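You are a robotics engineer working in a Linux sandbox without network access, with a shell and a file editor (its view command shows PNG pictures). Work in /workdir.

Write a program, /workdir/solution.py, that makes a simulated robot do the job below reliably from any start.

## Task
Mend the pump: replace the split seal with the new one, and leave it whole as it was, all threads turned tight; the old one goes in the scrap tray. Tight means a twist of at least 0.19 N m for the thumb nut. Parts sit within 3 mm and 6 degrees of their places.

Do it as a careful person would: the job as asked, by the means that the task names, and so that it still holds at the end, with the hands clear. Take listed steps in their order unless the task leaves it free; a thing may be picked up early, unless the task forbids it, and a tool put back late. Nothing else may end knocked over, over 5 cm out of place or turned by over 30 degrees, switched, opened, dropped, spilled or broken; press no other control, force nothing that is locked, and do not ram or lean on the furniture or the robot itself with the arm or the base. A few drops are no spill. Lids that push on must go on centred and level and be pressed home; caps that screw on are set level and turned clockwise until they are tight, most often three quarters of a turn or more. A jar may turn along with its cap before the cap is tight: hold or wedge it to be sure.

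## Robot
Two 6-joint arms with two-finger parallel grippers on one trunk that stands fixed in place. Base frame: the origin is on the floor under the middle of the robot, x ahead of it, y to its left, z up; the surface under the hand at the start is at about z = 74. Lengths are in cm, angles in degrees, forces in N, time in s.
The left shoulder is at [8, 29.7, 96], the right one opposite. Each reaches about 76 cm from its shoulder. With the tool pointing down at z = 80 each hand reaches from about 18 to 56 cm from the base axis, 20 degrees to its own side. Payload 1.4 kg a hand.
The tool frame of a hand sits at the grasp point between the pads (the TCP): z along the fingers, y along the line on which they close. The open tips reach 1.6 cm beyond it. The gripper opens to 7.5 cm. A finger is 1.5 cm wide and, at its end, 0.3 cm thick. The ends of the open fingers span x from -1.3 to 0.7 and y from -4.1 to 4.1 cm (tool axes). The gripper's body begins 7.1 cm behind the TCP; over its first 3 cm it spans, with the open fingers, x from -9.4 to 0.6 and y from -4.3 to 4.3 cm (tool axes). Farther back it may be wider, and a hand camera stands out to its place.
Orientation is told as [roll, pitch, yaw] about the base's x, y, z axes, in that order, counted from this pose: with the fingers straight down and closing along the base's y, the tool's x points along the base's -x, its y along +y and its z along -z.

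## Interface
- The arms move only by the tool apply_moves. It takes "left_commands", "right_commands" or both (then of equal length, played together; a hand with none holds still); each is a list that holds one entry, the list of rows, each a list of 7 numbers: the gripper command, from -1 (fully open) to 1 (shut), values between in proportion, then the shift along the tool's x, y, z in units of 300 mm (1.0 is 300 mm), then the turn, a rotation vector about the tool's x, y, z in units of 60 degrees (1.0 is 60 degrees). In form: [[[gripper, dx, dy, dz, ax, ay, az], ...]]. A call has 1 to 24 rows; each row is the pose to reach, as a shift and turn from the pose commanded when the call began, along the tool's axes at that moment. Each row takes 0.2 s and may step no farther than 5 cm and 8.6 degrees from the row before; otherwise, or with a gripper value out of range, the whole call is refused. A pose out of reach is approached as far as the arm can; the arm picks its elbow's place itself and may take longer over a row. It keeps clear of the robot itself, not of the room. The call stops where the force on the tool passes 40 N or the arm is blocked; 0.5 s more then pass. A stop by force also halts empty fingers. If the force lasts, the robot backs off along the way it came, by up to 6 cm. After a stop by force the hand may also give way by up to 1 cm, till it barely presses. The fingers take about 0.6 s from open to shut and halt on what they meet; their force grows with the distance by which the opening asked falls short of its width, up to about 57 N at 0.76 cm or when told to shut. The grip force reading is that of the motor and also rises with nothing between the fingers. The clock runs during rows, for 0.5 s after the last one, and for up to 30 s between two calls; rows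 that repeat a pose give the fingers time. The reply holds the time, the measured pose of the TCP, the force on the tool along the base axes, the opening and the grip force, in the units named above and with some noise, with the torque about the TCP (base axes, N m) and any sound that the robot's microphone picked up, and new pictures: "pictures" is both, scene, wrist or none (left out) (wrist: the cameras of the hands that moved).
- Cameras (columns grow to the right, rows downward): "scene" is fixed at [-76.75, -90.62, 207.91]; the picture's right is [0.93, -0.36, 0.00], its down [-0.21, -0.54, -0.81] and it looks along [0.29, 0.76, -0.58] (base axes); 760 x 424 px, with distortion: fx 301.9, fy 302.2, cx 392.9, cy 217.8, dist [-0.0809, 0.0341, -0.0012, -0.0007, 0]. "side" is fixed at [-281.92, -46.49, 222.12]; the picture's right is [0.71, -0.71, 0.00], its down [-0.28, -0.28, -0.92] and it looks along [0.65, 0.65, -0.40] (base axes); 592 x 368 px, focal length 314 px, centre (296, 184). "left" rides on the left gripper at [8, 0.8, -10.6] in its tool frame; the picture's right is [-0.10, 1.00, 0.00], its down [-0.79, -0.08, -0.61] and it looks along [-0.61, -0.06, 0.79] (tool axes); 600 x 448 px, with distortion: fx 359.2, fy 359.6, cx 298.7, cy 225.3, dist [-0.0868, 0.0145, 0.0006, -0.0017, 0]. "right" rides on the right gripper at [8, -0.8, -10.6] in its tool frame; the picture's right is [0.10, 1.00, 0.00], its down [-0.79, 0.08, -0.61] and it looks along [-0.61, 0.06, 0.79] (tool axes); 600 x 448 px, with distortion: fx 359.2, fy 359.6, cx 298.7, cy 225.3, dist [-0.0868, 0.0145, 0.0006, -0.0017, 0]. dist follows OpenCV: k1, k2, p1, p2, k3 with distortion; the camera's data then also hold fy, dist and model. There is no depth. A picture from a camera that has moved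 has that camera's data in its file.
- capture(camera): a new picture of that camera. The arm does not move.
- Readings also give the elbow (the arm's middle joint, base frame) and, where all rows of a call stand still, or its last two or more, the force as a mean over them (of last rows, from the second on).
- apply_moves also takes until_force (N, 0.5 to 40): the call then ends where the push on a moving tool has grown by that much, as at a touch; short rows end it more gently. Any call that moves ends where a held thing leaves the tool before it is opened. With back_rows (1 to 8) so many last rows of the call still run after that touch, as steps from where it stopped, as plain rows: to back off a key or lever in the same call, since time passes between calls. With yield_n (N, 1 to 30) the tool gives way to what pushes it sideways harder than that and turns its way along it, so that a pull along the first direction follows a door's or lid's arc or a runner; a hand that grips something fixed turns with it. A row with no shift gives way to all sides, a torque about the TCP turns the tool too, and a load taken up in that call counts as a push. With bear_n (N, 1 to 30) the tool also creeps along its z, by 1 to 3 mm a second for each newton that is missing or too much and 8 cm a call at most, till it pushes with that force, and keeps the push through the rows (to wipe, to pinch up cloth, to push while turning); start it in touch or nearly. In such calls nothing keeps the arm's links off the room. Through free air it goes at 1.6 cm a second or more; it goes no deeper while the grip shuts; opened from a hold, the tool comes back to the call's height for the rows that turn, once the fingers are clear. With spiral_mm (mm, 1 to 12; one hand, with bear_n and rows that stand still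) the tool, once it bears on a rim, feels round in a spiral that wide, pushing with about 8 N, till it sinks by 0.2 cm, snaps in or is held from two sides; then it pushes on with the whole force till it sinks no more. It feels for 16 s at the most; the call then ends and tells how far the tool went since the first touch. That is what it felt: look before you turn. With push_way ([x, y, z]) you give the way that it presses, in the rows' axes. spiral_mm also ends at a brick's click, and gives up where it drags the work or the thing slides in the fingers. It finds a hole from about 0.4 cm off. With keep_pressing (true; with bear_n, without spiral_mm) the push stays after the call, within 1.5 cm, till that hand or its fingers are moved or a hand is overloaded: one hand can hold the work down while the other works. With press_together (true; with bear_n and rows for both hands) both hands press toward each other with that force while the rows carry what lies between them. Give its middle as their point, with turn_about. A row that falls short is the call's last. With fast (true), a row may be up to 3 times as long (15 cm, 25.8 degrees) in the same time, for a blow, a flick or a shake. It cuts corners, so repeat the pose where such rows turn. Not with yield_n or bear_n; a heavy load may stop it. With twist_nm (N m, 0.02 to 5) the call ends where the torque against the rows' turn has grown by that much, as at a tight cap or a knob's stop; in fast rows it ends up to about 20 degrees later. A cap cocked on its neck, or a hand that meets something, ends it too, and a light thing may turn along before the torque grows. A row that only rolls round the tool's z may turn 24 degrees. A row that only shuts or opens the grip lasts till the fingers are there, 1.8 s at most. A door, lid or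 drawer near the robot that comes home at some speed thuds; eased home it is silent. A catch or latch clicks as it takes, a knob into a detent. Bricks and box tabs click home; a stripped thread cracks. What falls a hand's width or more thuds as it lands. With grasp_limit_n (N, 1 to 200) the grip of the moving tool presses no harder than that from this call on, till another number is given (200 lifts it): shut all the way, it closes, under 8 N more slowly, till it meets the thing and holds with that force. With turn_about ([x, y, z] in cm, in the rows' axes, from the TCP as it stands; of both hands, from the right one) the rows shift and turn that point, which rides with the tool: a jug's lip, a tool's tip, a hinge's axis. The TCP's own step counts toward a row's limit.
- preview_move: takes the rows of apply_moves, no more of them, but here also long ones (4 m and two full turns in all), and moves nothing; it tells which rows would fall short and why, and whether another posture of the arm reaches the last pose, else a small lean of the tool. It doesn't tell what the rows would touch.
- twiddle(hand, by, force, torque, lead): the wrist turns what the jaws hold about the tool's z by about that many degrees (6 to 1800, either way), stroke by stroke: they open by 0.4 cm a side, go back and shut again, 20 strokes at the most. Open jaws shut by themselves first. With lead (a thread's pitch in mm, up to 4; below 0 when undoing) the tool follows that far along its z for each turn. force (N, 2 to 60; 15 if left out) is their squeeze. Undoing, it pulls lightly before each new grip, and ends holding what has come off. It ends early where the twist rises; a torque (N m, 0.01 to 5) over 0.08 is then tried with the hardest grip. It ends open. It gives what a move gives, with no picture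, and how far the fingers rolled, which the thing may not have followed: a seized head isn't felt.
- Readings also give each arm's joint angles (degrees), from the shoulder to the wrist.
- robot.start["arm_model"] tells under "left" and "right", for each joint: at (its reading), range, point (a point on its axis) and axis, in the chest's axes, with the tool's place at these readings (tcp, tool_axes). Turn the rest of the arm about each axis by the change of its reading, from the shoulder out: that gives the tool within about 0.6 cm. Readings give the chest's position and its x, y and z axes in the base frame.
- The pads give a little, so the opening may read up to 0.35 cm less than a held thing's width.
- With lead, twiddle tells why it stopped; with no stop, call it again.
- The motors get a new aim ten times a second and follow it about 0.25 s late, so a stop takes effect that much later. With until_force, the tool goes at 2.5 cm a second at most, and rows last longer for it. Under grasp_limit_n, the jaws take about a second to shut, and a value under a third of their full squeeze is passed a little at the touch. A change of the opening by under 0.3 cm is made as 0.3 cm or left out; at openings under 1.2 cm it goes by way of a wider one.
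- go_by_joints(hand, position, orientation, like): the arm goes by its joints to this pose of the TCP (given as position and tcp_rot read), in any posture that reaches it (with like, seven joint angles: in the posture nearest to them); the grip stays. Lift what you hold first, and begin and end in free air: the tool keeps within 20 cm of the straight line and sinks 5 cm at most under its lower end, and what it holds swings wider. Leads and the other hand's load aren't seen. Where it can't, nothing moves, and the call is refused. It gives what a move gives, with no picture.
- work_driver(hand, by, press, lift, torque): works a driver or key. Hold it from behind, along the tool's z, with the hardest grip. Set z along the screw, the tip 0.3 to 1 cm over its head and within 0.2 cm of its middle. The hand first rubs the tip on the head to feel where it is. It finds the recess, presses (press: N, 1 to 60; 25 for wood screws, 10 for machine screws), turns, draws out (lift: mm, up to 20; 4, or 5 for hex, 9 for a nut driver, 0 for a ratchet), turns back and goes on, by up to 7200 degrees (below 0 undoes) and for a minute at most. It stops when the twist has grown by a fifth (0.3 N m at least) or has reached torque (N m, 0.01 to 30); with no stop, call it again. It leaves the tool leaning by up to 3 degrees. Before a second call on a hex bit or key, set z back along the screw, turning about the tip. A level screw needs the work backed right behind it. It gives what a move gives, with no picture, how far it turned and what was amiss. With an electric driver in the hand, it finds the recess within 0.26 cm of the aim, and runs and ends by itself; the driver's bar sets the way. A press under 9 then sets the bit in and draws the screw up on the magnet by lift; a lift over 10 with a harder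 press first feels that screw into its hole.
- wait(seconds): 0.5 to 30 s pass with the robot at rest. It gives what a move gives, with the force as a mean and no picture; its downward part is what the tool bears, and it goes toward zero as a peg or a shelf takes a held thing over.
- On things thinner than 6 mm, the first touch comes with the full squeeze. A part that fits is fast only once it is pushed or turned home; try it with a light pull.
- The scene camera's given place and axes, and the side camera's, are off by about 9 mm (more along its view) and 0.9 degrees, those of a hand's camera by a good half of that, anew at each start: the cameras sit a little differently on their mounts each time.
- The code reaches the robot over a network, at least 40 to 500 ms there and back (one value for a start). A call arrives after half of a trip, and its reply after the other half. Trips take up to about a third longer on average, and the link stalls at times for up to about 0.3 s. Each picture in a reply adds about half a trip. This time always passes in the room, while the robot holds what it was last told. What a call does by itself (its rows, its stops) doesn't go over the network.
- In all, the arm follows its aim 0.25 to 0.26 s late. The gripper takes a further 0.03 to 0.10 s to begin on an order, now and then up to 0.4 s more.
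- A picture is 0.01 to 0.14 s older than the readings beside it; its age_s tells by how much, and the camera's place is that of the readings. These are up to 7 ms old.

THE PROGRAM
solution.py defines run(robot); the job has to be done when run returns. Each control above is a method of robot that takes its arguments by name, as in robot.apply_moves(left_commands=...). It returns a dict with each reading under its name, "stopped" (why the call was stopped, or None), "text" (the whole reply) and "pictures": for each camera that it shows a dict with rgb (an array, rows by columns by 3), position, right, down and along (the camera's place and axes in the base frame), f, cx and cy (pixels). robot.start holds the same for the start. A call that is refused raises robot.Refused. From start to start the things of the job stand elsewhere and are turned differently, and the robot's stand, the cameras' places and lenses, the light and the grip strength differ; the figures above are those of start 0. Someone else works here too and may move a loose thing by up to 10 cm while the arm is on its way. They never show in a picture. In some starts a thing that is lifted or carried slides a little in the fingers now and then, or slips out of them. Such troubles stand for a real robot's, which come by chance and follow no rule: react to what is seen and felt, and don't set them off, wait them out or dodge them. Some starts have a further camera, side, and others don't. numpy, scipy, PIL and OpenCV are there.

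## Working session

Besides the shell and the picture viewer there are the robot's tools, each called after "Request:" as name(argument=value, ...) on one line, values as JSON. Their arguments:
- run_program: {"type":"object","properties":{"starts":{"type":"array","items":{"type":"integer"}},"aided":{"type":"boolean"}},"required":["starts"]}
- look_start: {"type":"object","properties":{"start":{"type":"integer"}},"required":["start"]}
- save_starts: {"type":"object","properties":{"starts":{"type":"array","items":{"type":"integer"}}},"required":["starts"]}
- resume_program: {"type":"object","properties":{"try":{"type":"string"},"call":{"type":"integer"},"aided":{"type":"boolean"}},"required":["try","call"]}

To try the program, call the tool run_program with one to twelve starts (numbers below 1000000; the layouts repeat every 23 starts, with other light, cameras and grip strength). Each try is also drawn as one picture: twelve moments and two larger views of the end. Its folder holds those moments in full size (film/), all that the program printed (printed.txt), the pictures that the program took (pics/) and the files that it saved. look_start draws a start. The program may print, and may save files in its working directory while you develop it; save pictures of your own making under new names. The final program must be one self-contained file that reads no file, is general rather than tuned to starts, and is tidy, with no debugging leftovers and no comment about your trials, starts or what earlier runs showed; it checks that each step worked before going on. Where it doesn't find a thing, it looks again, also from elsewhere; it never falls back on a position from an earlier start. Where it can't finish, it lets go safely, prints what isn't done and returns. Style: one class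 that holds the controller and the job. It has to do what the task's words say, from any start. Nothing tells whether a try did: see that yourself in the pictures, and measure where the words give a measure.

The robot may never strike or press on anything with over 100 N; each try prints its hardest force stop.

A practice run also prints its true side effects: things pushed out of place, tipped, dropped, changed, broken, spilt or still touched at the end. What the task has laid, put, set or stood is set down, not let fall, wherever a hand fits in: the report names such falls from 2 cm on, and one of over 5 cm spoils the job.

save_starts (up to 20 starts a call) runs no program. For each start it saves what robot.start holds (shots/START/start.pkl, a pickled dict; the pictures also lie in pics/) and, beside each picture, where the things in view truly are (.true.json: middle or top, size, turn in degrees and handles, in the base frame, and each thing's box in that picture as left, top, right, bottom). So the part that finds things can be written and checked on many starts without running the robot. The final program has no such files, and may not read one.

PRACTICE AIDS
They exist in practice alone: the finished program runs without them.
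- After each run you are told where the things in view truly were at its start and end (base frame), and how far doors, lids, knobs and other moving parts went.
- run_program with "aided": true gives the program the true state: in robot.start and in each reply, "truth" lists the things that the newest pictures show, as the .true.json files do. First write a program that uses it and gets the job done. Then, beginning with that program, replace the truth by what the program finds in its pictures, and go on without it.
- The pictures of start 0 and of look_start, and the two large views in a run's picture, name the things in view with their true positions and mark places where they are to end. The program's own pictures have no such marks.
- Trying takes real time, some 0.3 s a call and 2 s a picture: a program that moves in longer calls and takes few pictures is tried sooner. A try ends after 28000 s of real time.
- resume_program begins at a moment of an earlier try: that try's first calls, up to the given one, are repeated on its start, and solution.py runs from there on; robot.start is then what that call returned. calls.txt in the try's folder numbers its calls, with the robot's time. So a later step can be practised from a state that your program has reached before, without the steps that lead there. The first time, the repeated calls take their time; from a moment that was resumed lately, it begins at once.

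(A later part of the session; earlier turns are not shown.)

```bash
cd /workdir && cut -c1-260 runs/030_start0/printed.txt | head -230
```

```text
    pump [  8.64   2.76   1.04  -0.5   -1.15  -1.35   0.6  892.  ] Fz 1.3 w 7.5 v1 
  v1 reg True q 0.60 n 892 step [ 0.39 -0.2  -0.63  0.55  1.24  0.08]
     truth new seal [  3.9 -13.2   0.5] y132 t0; cylinder [0.  0.  7.4] y-90 t0; piston [ 0.   0.  10.2] y-90 t0; yoke [ 0.   0.  12.1] y-90 t0; nut [ 0.   4.5 13.4] y-90 t0; nut [ 0.  -4.5 13.4] y-90 t0; split seal [0.  0.  3.7] y-90 t0; valve block [0. 0. 7.
>> new seal: None -> board call 3 t 3.6 left
    spot new seal [  4.38 -13.43  -0.22  -0.     0.13  -0.     0.74 143.  ] Fz 1.6 w 7.5 v2 r0.60/933
     truth new seal [  3.9 -13.2   0.5] y132 t0; cylinder [0.  0.  7.4] y-90 t0; piston [ 0.   0.  10.2] y-90 t0; yoke [ 0.   0.  12.1] y-90 t0; nut [ 0.   4.5 13.4] y-90 t0; nut [ 0.  -4.5 13.4] y-90 t0; split seal [0.  0.  3.7] y-90 t0; valve block [0. 0. 7.
>> scrap tray: None -> board call 5 t 7.4 left
    spot scrap tray [ 10.65 -27.83  -0.9   -0.42  -0.6   -0.43   0.73 189.  ] Fz 1.2 w 7.5 v3 r0.60/951
     truth new seal [  3.9 -13.2   0.5] y132 t0; cylinder [0.  0.  7.4] y-90 t0; piston [ 0.   0.  10.2] y-90 t0; yoke [ 0.   0.  12.1] y-90 t0; nut [ 0.   4.5 13.4] y-90 t0; nut [ 0.  -4.5 13.4] y-90 t0; split seal [0.  0.  3.7] y-90 t0; valve block [0. 0. 7.
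>> left nut: pump -> board call 7 t 8.8 left
  v4 reg True q 0.69 n 250 step [ 0.39 -0.88  0.48 -0.03  0.59  0.16]
    left nut [ 0.01  4.5  12.58  0.66 -0.47 -0.    0.75] Fz 1.0 w 3.81 v7 r0.56/490
    left nut [-0.03  4.48 12.66 -0.39 -0.03  0.    0.71] Fz 2.8 w 2.44 v8 r0.68/204
    left nut [-0.03  4.46 12.74 -0.47  0.33 -0.    0.74] Fz 3.1 w 2.44 v9 r0.68/203
    left nut [-0.03  4.46 12.84 -0.76  0.16 -0.    0.77] Fz -4.1 w 2.46 v10 r0.66/189
    left nut [-0.03  4.47 12.88 -0.49  0.46 -0.    0.78] Fz -4.6 w 2.46 v11 r0.68/198
    left nut [-0.03  4.44 12.95 -0.62  0.43 -0.    0.78] Fz -4.7 w 2.46 v12 r0.66/187
    left nut [-0.03  4.46 13.   -0.67  0.41 -0.    0.78] Fz -5.0 w 2.46 v13 r0.67/193
    left nut [-0.03  4.46 13.08 -0.45  0.53 -0.    0.78] Fz -3.0 w 2.44 v14 r0.67/195
    left nut [-0.04  4.45 13.14 -0.49  0.5  -0.    0.78] Fz -1.3 w 2.46 v15 r0.68/195
    left nut [-0.02  4.47 13.19 -0.51  0.25  0.    0.75] Fz -3.7 w 2.44 v16 r0.65/192
    left nut [-0.03  4.48 13.25 -0.37  0.42  0.    0.73] Fz -3.1 w 2.46 v17 r0.67/195
    left nut [-0.02  4.47 13.3  -0.6   0.29  0.    0.76] Fz -2.3 w 2.46 v18 r0.67/202
    left nut [ 0.25  4.46 14.3  -0.53  2.22  0.    0.54] Fz -1.9 w 2.46 v19 r0.69/189
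    held [ 0.43  4.33 16.68 -1.38  0.69 80.04  0.7 ] Fz -2.4 w 2.46 v20 r0.69/183
     truth new seal [  3.9 -13.2   0.5] y132 t0; cylinder [0.  0.  7.4] y-90 t0; piston [ 0.   0.  10.2] y-90 t0; yoke [ 0.   0.  12.1] y-90 t0; nut [ 0.4  4.4 17.5] y-79 t2; valve block [0. 0. 7.] y-90 t0
>> left nut: hand -> board call 41 t 100.8 left
    held [-9.21 26.81  2.33 -0.61  0.93  0.69  0.7 ] Fz 2.5 w 2.46 v21 X0.53/115
    locate left nut [-8.69 26.96 -0.1   0.12  0.13  0.62  0.5  71.  ] Fz -2.6 w 4.17 v22 X0.50/121
     truth new seal [  3.9 -13.2   0.5] y132 t0; cylinder [0.  0.  7.4] y-90 t0; piston [ 0.   0.  10.2] y-90 t0; yoke [ 0.   0.  12.1] y-90 t0; nut [-8.9 26.8  0.8] y-158 t0; valve block [0. 0. 7.] y-90 t0
>> right nut: pump -> board call 48 t 111.3 left
    right nut [-0.01 -4.51 12.55  0.34 -0.13 -0.    0.77] Fz -0.4 w 3.75 v26 r0.66/224
    right nut [ 0.   -4.5  12.65  0.13  0.46  0.    0.72] Fz 2.2 w 2.41 v27 r0.50/569
    right nut [-0.01 -4.52 12.76  0.03  0.77 -0.    0.79] Fz 3.4 w 2.44 v28 r0.50/560
    right nut [-0.01 -4.53 12.84  0.39  0.36 -0.    0.8 ] Fz -4.9 w 2.44 v29 r0.51/560
    right nut [-0.   -4.52 12.91  0.14  0.38  0.    0.79] Fz -3.7 w 2.44 v30 r0.51/556
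    right nut [ 0.   -4.52 12.96  0.09  0.26  0.    0.79] Fz -5.1 w 2.44 v31 r0.51/556
    right nut [ 0.   -4.53 13.05 -0.11  0.2   0.    0.78] Fz -5.1 w 2.44 v32 r0.51/553
    right nut [ 0.   -4.53 13.11 -0.16  0.31  0.    0.78] Fz -2.5 w 2.46 v33 r0.52/554
    right nut [ 0.02 -4.52 13.16 -0.59  0.4   0.    0.75] Fz -2.8 w 2.44 v34 r0.53/552
    right nut [ 0.02 -4.53 13.21 -0.14  0.24  0.    0.77] Fz -4.4 w 2.44 v35 r0.53/550
    right nut [ 0.01 -4.54 13.32 -0.07  0.21  0.    0.76] Fz -2.6 w 2.44 v36 r0.51/546
    right nut [ 0.01 -4.52 13.36 -0.07 -0.01  0.    0.72] Fz -7.5 w 2.44 v37 r0.53/548
    right nut [ 0.05 -4.53 13.54 -0.29  0.6   0.    0.74] Fz -2.9 w 2.44 v38 r0.53/548
    right nut [ 0.07 -4.53 14.44  0.59  0.99  0.    0.18] Fz -2.7 w 2.44 v39 r0.52/511
Setback: the right nut is not seen on the pump.
     truth new seal [  3.9 -13.2   0.5] y132 t0; cylinder [0.  0.  7.4] y-90 t0; piston [ 0.   0.  10.2] y-90 t0; yoke [ 0.   0.  12.1] y-91 t0; nut [-8.9 26.8  0.8] y-158 t0; nut [ 0.6 -4.5 15. ] y91 t3; split seal [0.  0.  3.7] y-90 t0; valve block [0. 0. 7.
   [call 84] heard: thud
     truth new seal [  3.9 -14.1   0.5] y140 t0; cylinder [0.  0.  7.4] y-90 t0; piston [ 0.   0.  10.2] y-90 t0; yoke [ 0.   0.  12.1] y-91 t0; nut [-8.9 26.8  0.8] y-158 t0; split seal [0.  0.  3.7] y-90 t0; valve block [0. 0. 7.] y-90 t0
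>> right nut: None -> board call 85 t 205.7 left
    spot right nut [] Fz 2.1 w 7.5 v41 r0.58/971
    on pump right nut [-0.01 -4.52 15.3  -0.89 -2.17  0.    0.16 76.  ] Fz 2.1 w 7.5 v41 r0.58/971
    spot right nut [  7.32 -18.81  -0.28  -0.02  -0.06  -0.     0.36  76.  ] Fz -1.5 w 7.5 v42 r0.64/668
    on pump right nut [ 0.01 -4.5  15.16  2.   -1.22 -0.    0.28 77.  ] Fz -1.5 w 7.5 v42 r0.64/668
    spot right nut [  4.92 -22.12   0.25  -0.1    0.01   0.     0.42  68.  ] Fz -0.7 w 7.5 v43 r0.63/920
    on pump right nut [-0.02 -4.59 11.75  1.26 -2.46  0.    0.38 75.  ] Fz -0.7 w 7.5 v43 r0.63/920
    spot right nut [] Fz 1.4 w 7.5 v44 r0.60/871
    on pump right nut [-0.01 -4.44 11.96 -1.29  0.29 -0.    0.27 31.  ] Fz 1.4 w 7.5 v44 r0.60/871
    spot right nut [] Fz -2.1 w 7.5 v45 r0.62/430
    on pump right nut [ 0.01 -4.53 15.12  0.83  2.27 -0.    0.14 72.  ] Fz -2.1 w 7.5 v45 r0.62/430
    spot right nut [  0.61 -11.08  -0.07  -0.01  -0.06   0.01   0.38  66.  ] Fz 1.5 w 7.5 v46 r0.63/925
    on pump right nut [-0.04 -4.57 12.44  1.35  0.2   0.    0.33 32.  ] Fz 1.5 w 7.5 v46 r0.63/925
    spot right nut [  5.36 -22.24  -0.08  -0.13   0.    -0.     0.36  73.  ] Fz -0.4 w 7.5 v47 r0.61/814
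    on pump right nut [-0.03 -4.5  12.91  0.42 -1.07  0.    0.19 74.  ] Fz -0.4 w 7.5 v47 r0.61/814
    spot right nut [  4.81 -22.27   0.22  -0.03  -0.06  -0.02   0.42  71.  ] Fz -2.1 w 7.5 v48 r0.53/208
    on pump right nut [ 0.  -4.5 12.6  0.   0.   0.   0.   0. ] Fz -2.1 w 7.5 v48 r0.53/208
    spot right nut [] Fz -1.0 w 7.5 v49 X0.68/69
    on pump right nut [-0.05 -4.62 11.64  0.96  0.24  0.    0.37 59.  ] Fz -1.0 w 7.5 v49 X0.68/69
    spot right nut [] Fz 0.8 w 7.5 v50 r0.66/814
    on pump right nut [ 0.  -4.5 12.6  0.   0.   0.   0.   0. ] Fz 0.8 w 7.5 v50 r0.66/814
    spot right nut [16.83 16.18  0.14 -0.01 -0.17 -0.    0.31 73.  ] Fz -1.1 w 7.5 v51 r0.64/213
    on pump right nut [ 0.  -4.5 12.6  0.   0.   0.   0.   0. ] Fz -1.1 w 7.5 v51 r0.64/213
    spot right nut [  0.77 -11.64   0.26  -0.13  -0.09  -0.     0.47  68.  ] Fz -1.1 w 7.5 v52 r0.63/629
    on pump right nut [ 0.14 -4.41 15.18 -3.35  1.59  0.01  0.38 39.  ] Fz -1.1 w 7.5 v52 r0.63/629
    spot right nut [ 12.41 -21.47   0.44  -0.07  -0.02   0.     0.45  77.  ] Fz -2.2 w 7.5 v53 r0.61/663
    on pump right nut [ 0.03 -4.51 15.37  1.64  0.13 -0.    0.23 53.  ] Fz -2.2 w 7.5 v53 r0.61/663
    spot right nut [18.17 20.01 -0.03 -0.01 -0.13  0.    0.33 51.  ] Fz 1.3 w 7.5 v54 r0.55/906
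    on pump right nut [-0.07 -4.51 11.82 -0.94 -1.68  0.    0.25 77.  ] Fz 1.3 w 7.5 v54 r0.55/906
    spot right nut [18.02 20.03 -0.11  0.05  0.03 -0.    0.28 69.  ] Fz -4.3 w 7.5 v55 r0.57/656
    on pump right nut [ 0.  -4.5 12.6  0.   0.   0.   0.   0. ] Fz -4.3 w 7.5 v55 r0.57/656
    spot right nut [  4.99 -22.61   0.01   0.08   0.02   0.01   0.36  65.  ] Fz -0.1 w 7.5 v56 X0.00/0
    on pump right nut [ 0.  -4.5 12.6  0.   0.   0.   0.   0. ] Fz -0.1 w 7.5 v56 X0.00/0
    spot right nut [-14.89   1.16  -0.05   0.07   0.05   0.01   0.23  75.  ] Fz -2.1 w 7.5 v57 r0.52/347
    on pump right nut [ 0.  -4.5 12.6  0.   0.   0.   0.   0. ] Fz -2.1 w 7.5 v57 r0.52/347
    spot right nut [18.42 19.78 -0.16  0.03  0.03 -0.    0.3  74.  ] Fz 1.6 w 7.5 v58 r0.54/847
    on pump right nut [ 0.02 -4.49 13.67  1.51  0.25 -0.    0.25 76.  ] Fz 1.6 w 7.5 v58 r0.54/847
Setback: the right nut was not found.
     truth new seal [  3.9 -14.1   0.5] y140 t0; cylinder [0.  0.  7.4] y-90 t0; piston [ 0.   0.  10.2] y-90 t0; yoke [ 0.   0.  12.1] y-91 t0; nut [  0.9 -11.8   1.2] y34 t90; split seal [0.  0.  3.7] y-90 t0; valve block [0. 0. 7.] y-90 t0
     truth new seal [  3.9 -14.1   0.5] y140 t0; cylinder [0.  0.  7.4] y-90 t0; piston [ 0.   0.  10.2] y-90 t0; yoke [ 0.   0.  12.1] y-91 t0; nut [  0.9 -11.8   1.2] y34 t90; split seal [0.  0.  3.7] y-90 t0; valve block [0. 0. 7.] y-90 t0
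>> right nut: None -> board call 124 t 277.8 left
    spot right nut [] Fz -1.6 w 7.5 v60 r0.58/968
    on pump right nut [-0.03 -4.47 11.78 -0.87  0.68 -0.    0.21 75.  ] Fz -1.6 w 7.5 v60 r0.58/968
    spot right nut [  9.24 -18.54  -0.07   0.08   0.06  -0.     0.27  76.  ] Fz -1.8 w 7.5 v61 r0.63/675
    on pump right nut [-0.02 -4.52 15.2   2.49 -0.99 -0.    0.29 77.  ] Fz -1.8 w 7.5 v61 r0.63/675
    spot right nut [  4.87 -22.19   0.23  -0.11   0.03   0.01   0.42  68.  ] Fz -1.1 w 7.5 v62 r0.62/917
    on pump right nut [-0.02 -4.6  11.73  1.44 -2.54  0.    0.36 75.  ] Fz -1.1 w 7.5 v62 r0.62/917
    spot right nut [] Fz 2.0 w 7.5 v63 r0.59/865
    on pump right nut [-0.03 -4.51 11.99 -0.13  0.15 -0.    0.24 37.  ] Fz 2.0 w 7.5 v63 r0.59/865
    spot right nut [] Fz -2.6 w 7.5 v64 r0.63/402
    on pump right nut [-0.06 -4.43 11.63 -1.76 -1.77 -0.    0.25 64.  ] Fz -2.6 w 7.5 v64 r0.63/402
    spot right nut [  0.43 -10.97  -0.03  -0.08  -0.22  -0.     0.39  63.  ] Fz 1.5 w 7.5 v65 r0.63/927
    on pump right nut [-0.04 -4.57 12.44  1.31  0.2   0.    0.33 35.  ] Fz 1.5 w 7.5 v65 r0.63/927
    spot right nut [  5.41 -22.2   -0.08  -0.05  -0.05   0.     0.37  73.  ] Fz -1.8 w 7.5 v66 r0.62/796
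    on pump right nut [-0.01 -4.48 12.87  1.19 -0.41 -0.    0.17 75.  ] Fz -1.8 w 7.5 v66 r0.62/796
    spot right nut [  4.72 -22.2    0.3   -0.    -0.04  -0.01   0.4   74.  ] Fz -1.8 w 7.5 v67 r0.52/169
    on pump right nut [ 0.  -4.5 12.6  0.   0.   0.   0.   0. ] Fz -1.8 w 7.5 v67 r0.52/169
    spot right nut [] Fz -1.9 w 7.5 v68 X0.70/64
    on pump right nut [-0.04 -4.6  11.7   0.44  1.06  0.    0.4  54.  ] Fz -1.9 w 7.5 v68 X0.70/64
    spot right nut [] Fz 1.3 w 7.5 v69 r0.64/795
    on pump right nut [ 0.  -4.5 12.6  0.   0.   0.   0.   0. ] Fz 1.3 w 7.5 v69 r0.64/795
    spot right nut [17.01 19.76 -0.06  0.   -0.1   0.    0.32 74.  ] Fz -0.9 w 7.5 v70 r0.63/200
    on pump right nut [ 0.  -4.5 12.6  0.   0.   0.   0.   0. ] Fz -0.9 w 7.5 v70 r0.63/200
    spot right nut [  0.75 -11.6    0.33  -0.13  -0.13  -0.     0.48  70.  ] Fz -1.6 w 7.5 v71 r0.63/617
    on pump right nut [ 0.15 -4.38 14.89 -5.22  1.37  0.01  0.45 47.  ] Fz -1.6 w 7.5 v71 r0.63/617
    spot right nut [  3.53 -18.24   0.21  -0.17  -0.1    0.01   0.32  75.  ] Fz -4.5 w 7.5 v72 r0.60/649
    on pump right nut [ 0.04 -4.51 15.37  1.41 -0.18 -0.    0.24 55.  ] Fz -4.5 w 7.5 v72 r0.60/649
    spot right nut [18.25 19.83 -0.13  0.03  0.04  0.01  0.31 60.  ] Fz 2.3 w 7.5 v73 r0.56/906
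    on pump right nut [-0.09 -4.52 11.92 -1.29 -2.69 -0.    0.25 77.  ] Fz 2.3 w 7.5 v73 r0.56/906
    spot right nut [18.41 20.14 -0.07 -0.06  0.03  0.02  0.28 69.  ] Fz -2.5 w 7.5 v74 r0.57/667
    on pump right nut [ 0.  -4.5 12.6  0.   0.   0.   0.   0. ] Fz -2.5 w 7.5 v74 r0.57/667
    spot right nut [ -3.13 -37.34   0.12  -0.23   0.01  -0.     0.32  75.  ] Fz -2.2 w 7.5 v75 X0.00/0
    on pump right nut [ 0.  -4.5 12.6  0.   0.   0.   0.   0. ] Fz -2.2 w 7.5 v75 X0.00/0
    spot right nut [-14.9    1.15  -0.01   0.05   0.03   0.01   0.23  76.  ] Fz -2.0 w 7.5 v76 r0.52/350
    on pump right nut [ 0.  -4.5 12.6  0.   0.   0.   0.   0. ] Fz -2.0 w 7.5 v76 r0.52/350
    spot right nut [20.22 14.47 -0.07 -0.02  0.06  0.    0.32 76.  ] Fz -2.8 w 7.5 v77 r0.53/843
    on pump right nut [-0.04 -4.49 11.63 -0.69 -1.65 -0.    0.25 64.  ] Fz -2.8 w 7.5 v77 r0.53/843
Setback: the right nut was not found.
     truth new seal [  3.9 -14.1   0.5] y140 t0; cylinder [0.  0.  7.4] y-90 t0; piston [ 0.   0.  10.2] y-90 t0; yoke [ 0.   0.  12.1] y-91 t0; nut [  0.9 -11.8   1.2] y34 t90; split seal [0.  0.  3.7] y-90 t0; valve block [0. 0. 7.] y-90 t0
     truth new seal [  3.9 -14.1   0.5] y140 t0; cylinder [0.  0.  7.4] y-90 t0; piston [ 0.   0.  10.2] y-90 t0; yoke [ 0.   0.  12.1] y-91 t0; nut [  0.9 -11.8   1.2] y34 t90; split seal [0.  0.  3.7] y-90 t0; valve block [0. 0. 7.] y-90 t0
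>> right nut: None -> board call 163 t 348.5 left
    spot right nut [] Fz -0.7 w 7.5 v79 r0.59/969
    on pump right nut [-0.03 -4.47 11.82 -0.72  0.3  -0.    0.23 75.  ] Fz -0.7 w 7.5 v79 r0.59/969
    spot right nut [16.93  8.5  -0.07  0.01  0.05  0.    0.32 59.  ] Fz -2.0 w 7.5 v80 r0.63/688
    on pump right nut [ 0.   -4.51 15.18  2.41 -1.38 -0.    0.27 77.  ] Fz -2.0 w 7.5 v80 r0.63/688
    spot right nut [  4.87 -22.2    0.23  -0.12   0.02   0.     0.42  68.  ] Fz -1.1 w 7.5 v81 r0.61/917
    on pump right nut [-0.02 -4.6  11.75  1.71 -3.09  0.    0.34 75.  ] Fz -1.1 w 7.5 v81 r0.61/917
    spot right nut [] Fz 1.3 w 7.5 v82 r0.59/869
    on pump right nut [-0.01 -4.54 15.13  0.92 -0.17 -0.    0.25 33.  ] Fz 1.3 w 7.5 v82 r0.59/869
    spot right nut [] Fz -1.8 w 7.5 v83 r0.62/424
    on pump right nut [-0.06 -4.43 11.6  -1.58 -1.59  0.    0.25 64.  ] Fz -1.8 w 7.5 v83 r0.62/424
    spot right nut [  0.27 -10.95   0.05  -0.03  -0.18   0.     0.38  65.  ] Fz 1.2 w 7.5 v84 r0.62/935
    on pump right nut [-0.04 -4.57 12.43  1.45  0.4   0.    0.31 38.  ] Fz 1.2 w 7.5 v84 r0.62/935
    spot right nut [  5.41 -22.26  -0.1   -0.07   0.02   0.     0.37  73.  ] Fz -2.4 w 7.5 v85 r0.64/801
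    on pump right nut [-0.02 -4.49 12.9   0.32 -0.37 -0.    0.18 74.  ] Fz -2.4 w 7.5 v85 r0.64/801
    spot right nut [  4.73 -22.23   0.25  -0.02  -0.04  -0.01   0.42  71.  ] Fz -1.6 w 7.5 v86 r0.56/185
    on pump right nut [ 0.  -4.5 12.6  0.   0.   0.   0.   0. ] Fz -1.6 w 7.5 v86 r0.56/185
    spot right nut [] Fz -2.6 w 7.5 v87 X0.68/62
    on pump right nut [-0.05 -4.57 11.61  1.61  0.7   0.    0.43 51.  ] Fz -2.6 w 7.5 v87 X0.68/62
    spot right nut [] Fz 1.9 w 7.5 v88 r0.65/810
    on pump right nut [ 0.  -4.5 12.6  0.   0.   0.   0.   0. ] Fz 1.9 w 7.5 v88 r0.65/810
    spot right nut [20.15  6.74 -0.02 -0.08 -0.12  0.    0.35 75.  ] Fz -1.4 w 7.5 v89 r0.60/223
    on pump right nut [ 0.  -4.5 12.6  0.   0.   0.   0.   0. ] Fz -1.4 w 7.5 v89 r0.60/223
    spot right nut [  0.76 -11.62   0.29  -0.14  -0.13  -0.01   0.49  68.  ] Fz -3.0 w 7.5 v90 r0.62/619
     truth new seal [  3.9 -14.1   0.5] y140 t0; cylinder [0.  0.  7.4] y-90 t0; piston [ 0.   0.  10.2] y-90 t0; yoke [ 0.   0.  12.1] y-91 t0; nut [  0.9 -11.8   1.2] y34 t90; split seal [0.  0.  3.7] y-90 t0; valve block [0. 0. 7.] y-90 t0
>> yoke: pump -> board call 187 t 393.4 left
    held [-0.1  -0.07 16.97 -0.03 -0.18  0.54  0.81] Fz -3.8 w 3.39 v94 r0.52/195
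     truth new seal [  3.9 -14.1   0.5] y140 t0; cylinder [0.  0.  7.4] y-90 t0; piston [ 0.   0.  10.2] y-90 t0; yoke [ 0.   0.1 17.3] y-89 t0; split seal [0.  0.  3.7] y-90 t0; valve block [0. 0. 7.] y-90 t0
>> yoke: hand -> board call 197 t 404.7 left
    held [ 0.71 16.83  2.41 -0.21  0.74 -0.25  0.78] Fz 0.4 w 3.39 v95 r0.58/232
    locate yoke [  0.81  16.79  -0.06  -0.35  -0.13  -0.07   0.84 166.  ] Fz -2.9 w 4.87 v96 r0.59/382
     truth new seal [  3.9 -14.1   0.5] y140 t0; cylinder [0.  0.  7.4] y-90 t0; piston [ 0.   0.  10.2] y-90 t0; yoke [ 0.8 16.9  0.5] y-90 t0; split seal [0.  0.  3.7] y-90 t0; valve block [0. 0. 7.] y-90 t0
>> cylinder: pump -> board call 204 t 414.3 left
    held [ 0.03  0.02  6.09 -0.85 -0.08 -0.15  0.65] Fz -5.7 w 1.09 v100 r0.56/335
     truth new seal [  3.9 -14.1   0.5] y140 t0; cylinder [-8.4  0.3  9.4] y-90 t1; piston [-8.4  0.3 14. ] y-90 t1; yoke [ 0.8 16.9  0.5] y-90 t0; nut [  0.9 -11.8   1.2] y34 t90; split seal [0.  0.  3.7] y-90 t0; valve block [0. 0. 7.] y-90 t0
>> cylinder: hand -> board call 214 t 428.5 left
    held [-7.77 13.24  2.3   0.36 -0.14  0.02  0.6 ] Fz -3.5 w 1.09 v101 r0.62/751
    locate cylinder [ -8.19  12.72  -0.16  -0.55  -0.41  -0.16   0.67 233.  ] Fz -1.2 w 2.8 v102 r0.62/731
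     truth new seal [  3.9 -14.1   0.5] y140 t0; cylinder [-8.4 12.8  3.2] y-90 t0; piston [-8.3 12.8  5.5] y-90 t1; yoke [ 0.8 16.9  0.5] y-90 t0; nut [-8.9 26.8  0.8] y-158 t0; nut [  0.9 -11.8   1.2] y34 t90; split seal [0.  0.  3.7] y-90 t0; valve block [0
>> old seal: pump -> board call 223 t 438.8 left
    held [ -0.09  -0.09   3.52   0.12  -0.08 -90.68   0.46] Fz -5.3 w 5.07 v107 r0.49/279
    held [ -0.08  -0.03   3.63   0.15   0.17 -90.55   0.48] Fz -6.5 w 5.07 v108 r0.48/282
    held [ -0.09   0.06   3.79  -0.23   0.8  -90.67   0.57] Fz -8.3 w 5.07 v109 r0.48/282
    held [ -0.1    0.03   4.26  -0.54   1.52 -90.89   0.64] Fz -7.8 w 5.07 v110 r0.53/273
    old seal [ -0.07  -0.03   4.12  -0.06   1.27 -91.03   0.68] Fz -2.0 w 6.16 v111 r0.52/299
    held [ -0.07   0.09   4.29   0.49   1.4  -90.38   0.59] Fz -6.1 w 5.1 v113 r0.52/270
    held [ -0.08   0.09   4.57   0.28   1.64 -90.4    0.62] Fz -7.4 w 5.1 v114 r0.56/275
    held [  0.     0.18   4.84   1.03   1.77 -91.08   0.58] Fz -8.1 w 4.9 v115 r0.57/265
  v116 reg False q 0.24 n 261 step [ 0.   -0.02 -0.04  0.08 -0.1  -0.1 ]
  v116 reg False q 0.44 n 256 step [ 0.22 -0.01  0.17  0.04 -0.31 -0.5 ]
Setback: the pump is not where it was.
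     truth new seal [  4.  -14.1   0.5] y141 t0; cylinder [-8.3 12.8  3.2] y-90 t0; piston [-8.2 12.8  5.5] y-90 t1; yoke [ 0.9 16.9  0.5] y-90 t0; nut [  1.  -11.8   1.2] y34 t90; split seal [0.  0.  5.2] y-92 t1; valve block [0. 0. 7.] y-88 t0
   [call 255 stopped: stopped in row 4 (left hand): the held thing left the tool; the commanded pose is now the measured one]
Setback: stopped in row 4 (left hand): the held thing left the tool; the commanded pose is now the measured one.
     truth new seal [  4.2 -14.2   0.5] y141 t0; cylinder [-8.1 12.7  3.2] y-90 t0; piston [-8.  12.7  5.5] y-90 t1; yoke [ 1.1 16.8  0.5] y-90 t0; nut [  1.2 -11.9   1.2] y34 t90; split seal [ 0.6 -0.1 10.4] y-93 t1; valve block [0. 0. 7.] y-87 t0
  v117 reg False q 0.39 n 287 step [ 0.05 -0.03  0.   -0.43 -0.41 -0.78]
    held [-11.03   3.68  20.73   0.21   1.47 -18.24   0.81] Fz 0.2 w 4.54 v119 r0.47/560
     truth new seal [  4.2 -14.2   0.5] y141 t0; cylinder [-8.1 12.7  3.2] y-90 t0; piston [-8.  12.7  5.5] y-90 t1; yoke [ 1.1 16.8  0.5] y-90 t0; nut [  1.2 -11.9   1.2] y34 t90; split seal [-10.7   3.6  21.3] y-19 t1; valve block [0. 0. 7.] y-87 t0
>> old seal: hand -> board call 260 t 481.6 left
    held [ -9.74  -8.04   2.57   0.41  -0.   -18.3    0.84] Fz 0.4 w 4.54 v120 r0.52/195
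    locate old seal [ -9.98  -7.81  -0.06   0.32   0.18 -18.38   0.81 146.  ] Fz -1.5 w 6.75 v121 r0.49/261
     truth new seal [  4.2 -14.2   0.5] y141 t0; cylinder [-8.1 12.7  3.2] y-90 t0; piston [-8.  12.7  5.5] y-90 t1; yoke [ 1.1 16.8  0.5] y-90 t0; nut [  1.2 -11.9   1.2] y34 t90; split seal [-9.8 -8.   0.5] y-19 t0; valve block [0. 0. 7.] y-87 t0
>> new seal: board -> pump call 267 t 490.2 left
    locate new seal [  3.96 -14.29   0.02   0.13   0.13  -0.01   0.8  130.  ] Fz 1.8 w 7.34 v122 X0.42/47
    locate new seal [  3.84 -14.53   0.03   0.25  -0.01  -0.01   0.81 130.  ] Fz 1.3 w 7.34 v123 X0.29/63
    pick [-0.04 -0.2  -1.41] Fz 1.3 w 7.34 v123 X0.29/63
    locate new seal [  3.83 -14.52   0.02   0.22   0.08  -0.01   0.79 128.  ] Fz 4.1 w 7.34 v124 X0.31/59
    pick [-0.    0.14 -0.01] Fz 4.1 w 7.34 v124 X0.31/59
    held [  3.82 -14.37   2.5    0.03   0.26 -29.91   0.84] Fz -2.2 w 4.84 v125 X0.32/35
     truth new seal [  4.1 -14.3   2.7] y140 t0; cylinder [-8.1 12.7  3.2] y-90 t0; piston [-8.  12.7  5.5] y-90 t1; yoke [ 1.1 16.8  0.5] y-90 t0; nut [  1.2 -11.9   1.2] y34 t90; valve block [0. 0. 7.] y-87 t0
>> new seal: hand -> pump call 276 t 500.7 left
    sits [20.42  0.53 -0.01  1.  ] Fz -2.2 w 4.84 v125 X0.32/35
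  v126 reg False q 0.30 n 277 step [ 0.01 -0.02  0.02  0.05  0.06 -0.35]
  v126 reg False q 0.40 n 273 step [-0.07  0.    0.14 -0.62 -0.51 -1.14]
Setback: the pump is not where it was.
     truth new seal [ 0.  -0.5 15.8] y79 t1; cylinder [-8.1 12.7  3.2] y-90 t0; piston [-8.  12.7  5.5] y-90 t1; yoke [ 1.1 16.8  0.5] y-90 t0; nut [  1.2 -11.9   1.2] y34 t90; split seal [-9.8 -8.   0.5] y-19 t0; valve block [0. 0. 7.] y-87 t0
  v127 reg False q 0.39 n 259 step [-0.03  0.02  0.08 -0.37 -0.46 -0.68]
    held [-11.09   3.62  20.9    0.02   0.66 -18.17   0.82] Fz 0.8 w 4.84 v129 r0.49/552
     truth new seal [-10.7   3.5  21.4] y152 t0; cylinder [-8.1 12.7  3.2] y-90 t0; piston [-8.  12.7  5.5] y-90 t1; yoke [ 1.1 16.8  0.5] y-90 t0; nut [  1.2 -11.9   1.2] y34 t90; split seal [-9.8 -8.   0.5] y-19 t0; valve block [0. 0. 7.] y-87 t0
>> new seal: hand -> pump call 283 t 509.4 left
    sits [20.63  0.55 -0.02  0.98] Fz 0.8 w 4.84 v129 r0.49/552
  v130 reg False q 0.31 n 268 step [-0.   -0.03  0.05 -0.16 -0.12 -0.09]
  v130 reg False q 0.38 n 264 step [-0.02 -0.06  0.19 -0.57 -0.44 -1.02]
Setback: the pump is not where it was.
     truth new seal [ 0.4 -0.6 16. ] y79 t1; cylinder [-8.1 12.7  3.2] y-90 t0; piston [-8.  12.7  5.5] y-90 t1; yoke [ 1.1 16.8  0.5] y-90 t0; nut [  1.2 -11.9   1.2] y34 t90; split seal [-9.8 -8.   0.5] y-19 t0; valve block [0. 0. 7.] y-87 t0
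  v131 reg False q 0.36 n 248 step [-0.01 -0.01  0.01 -0.36 -0.26 -0.47]
    held [-11.11   3.55  21.04   0.05   1.16 -17.77   0.81] Fz -0.1 w 4.84 v133 r0.49/545
     truth new seal [-10.7   3.4  21.6] y152 t1; cylinder [-8.1 12.7  3.2] y-90 t0; piston [-8.  12.7  5.5] y-90 t1; yoke [ 1.1 16.8  0.5] y-90 t0; nut [  1.2 -11.9   1.2] y34 t90; split seal [-9.8 -8.   0.5] y-19 t0; valve block [0. 0. 7.] y-87 t0
>> new seal: hand -> pump call 290 t 517.6 left
    sits [20.7   0.56 -0.02  0.98] Fz -0.1 w 4.84 v133 r0.49/545
  v134 reg False q 0.30 n 272 step [ 0.02 -0.03  0.05 -0.08 -0.02 -0.19]
  v134 reg False q 0.39 n 265 step [-0.06 -0.08  0.17 -0.72 -0.61 -1.22]
Setback: the pump is not where it was.
     truth new seal [ 0.  -0.5 15.9] y79 t1; cylinder [-8.1 12.7  3.2] y-90 t0; piston [-8.  12.7  5.5] y-90 t1; yoke [ 1.1 16.8  0.5] y-90 t0; nut [  1.2 -11.9   1.2] y34 t90; split seal [-9.8 -8.   0.5] y-19 t0; valve block [0. 0. 7.] y-87 t0
  v135 reg False q 0.32 n 263 step [-0.01 -0.08  0.04 -0.33  0.02 -0.36]
    held [-11.     3.57  21.06  -0.37   1.   -17.87   0.82] Fz 0.3 w 4.84 v137 r0.50/554
     truth new seal [-10.7   3.4  21.6] y152 t1; cylinder [-8.1 12.7  3.2] y-90 t0; piston [-8.  12.7  5.5] y-90 t1; yoke [ 1.1 16.8  0.5] y-90 t0; nut [  1.2 -11.9   1.2] y34 t90; split seal [-9.8 -8.   0.5] y-19 t0; valve block [0. 0. 7.] y-87 t0
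>> new seal: hand -> pump call 297 t 526.0 left
    sits [20.62  0.56 -0.02  0.98] Fz 0.3 w 4.84 v137 r0.50/554
  v138 reg False q 0.30 n 277 step [-0.02  0.    0.04 -0.1  -0.11  0.04]
  v138 reg False q 0.40 n 270 step [-0.04 -0.05  0.22 -0.6  -0.6  -1.01]
```

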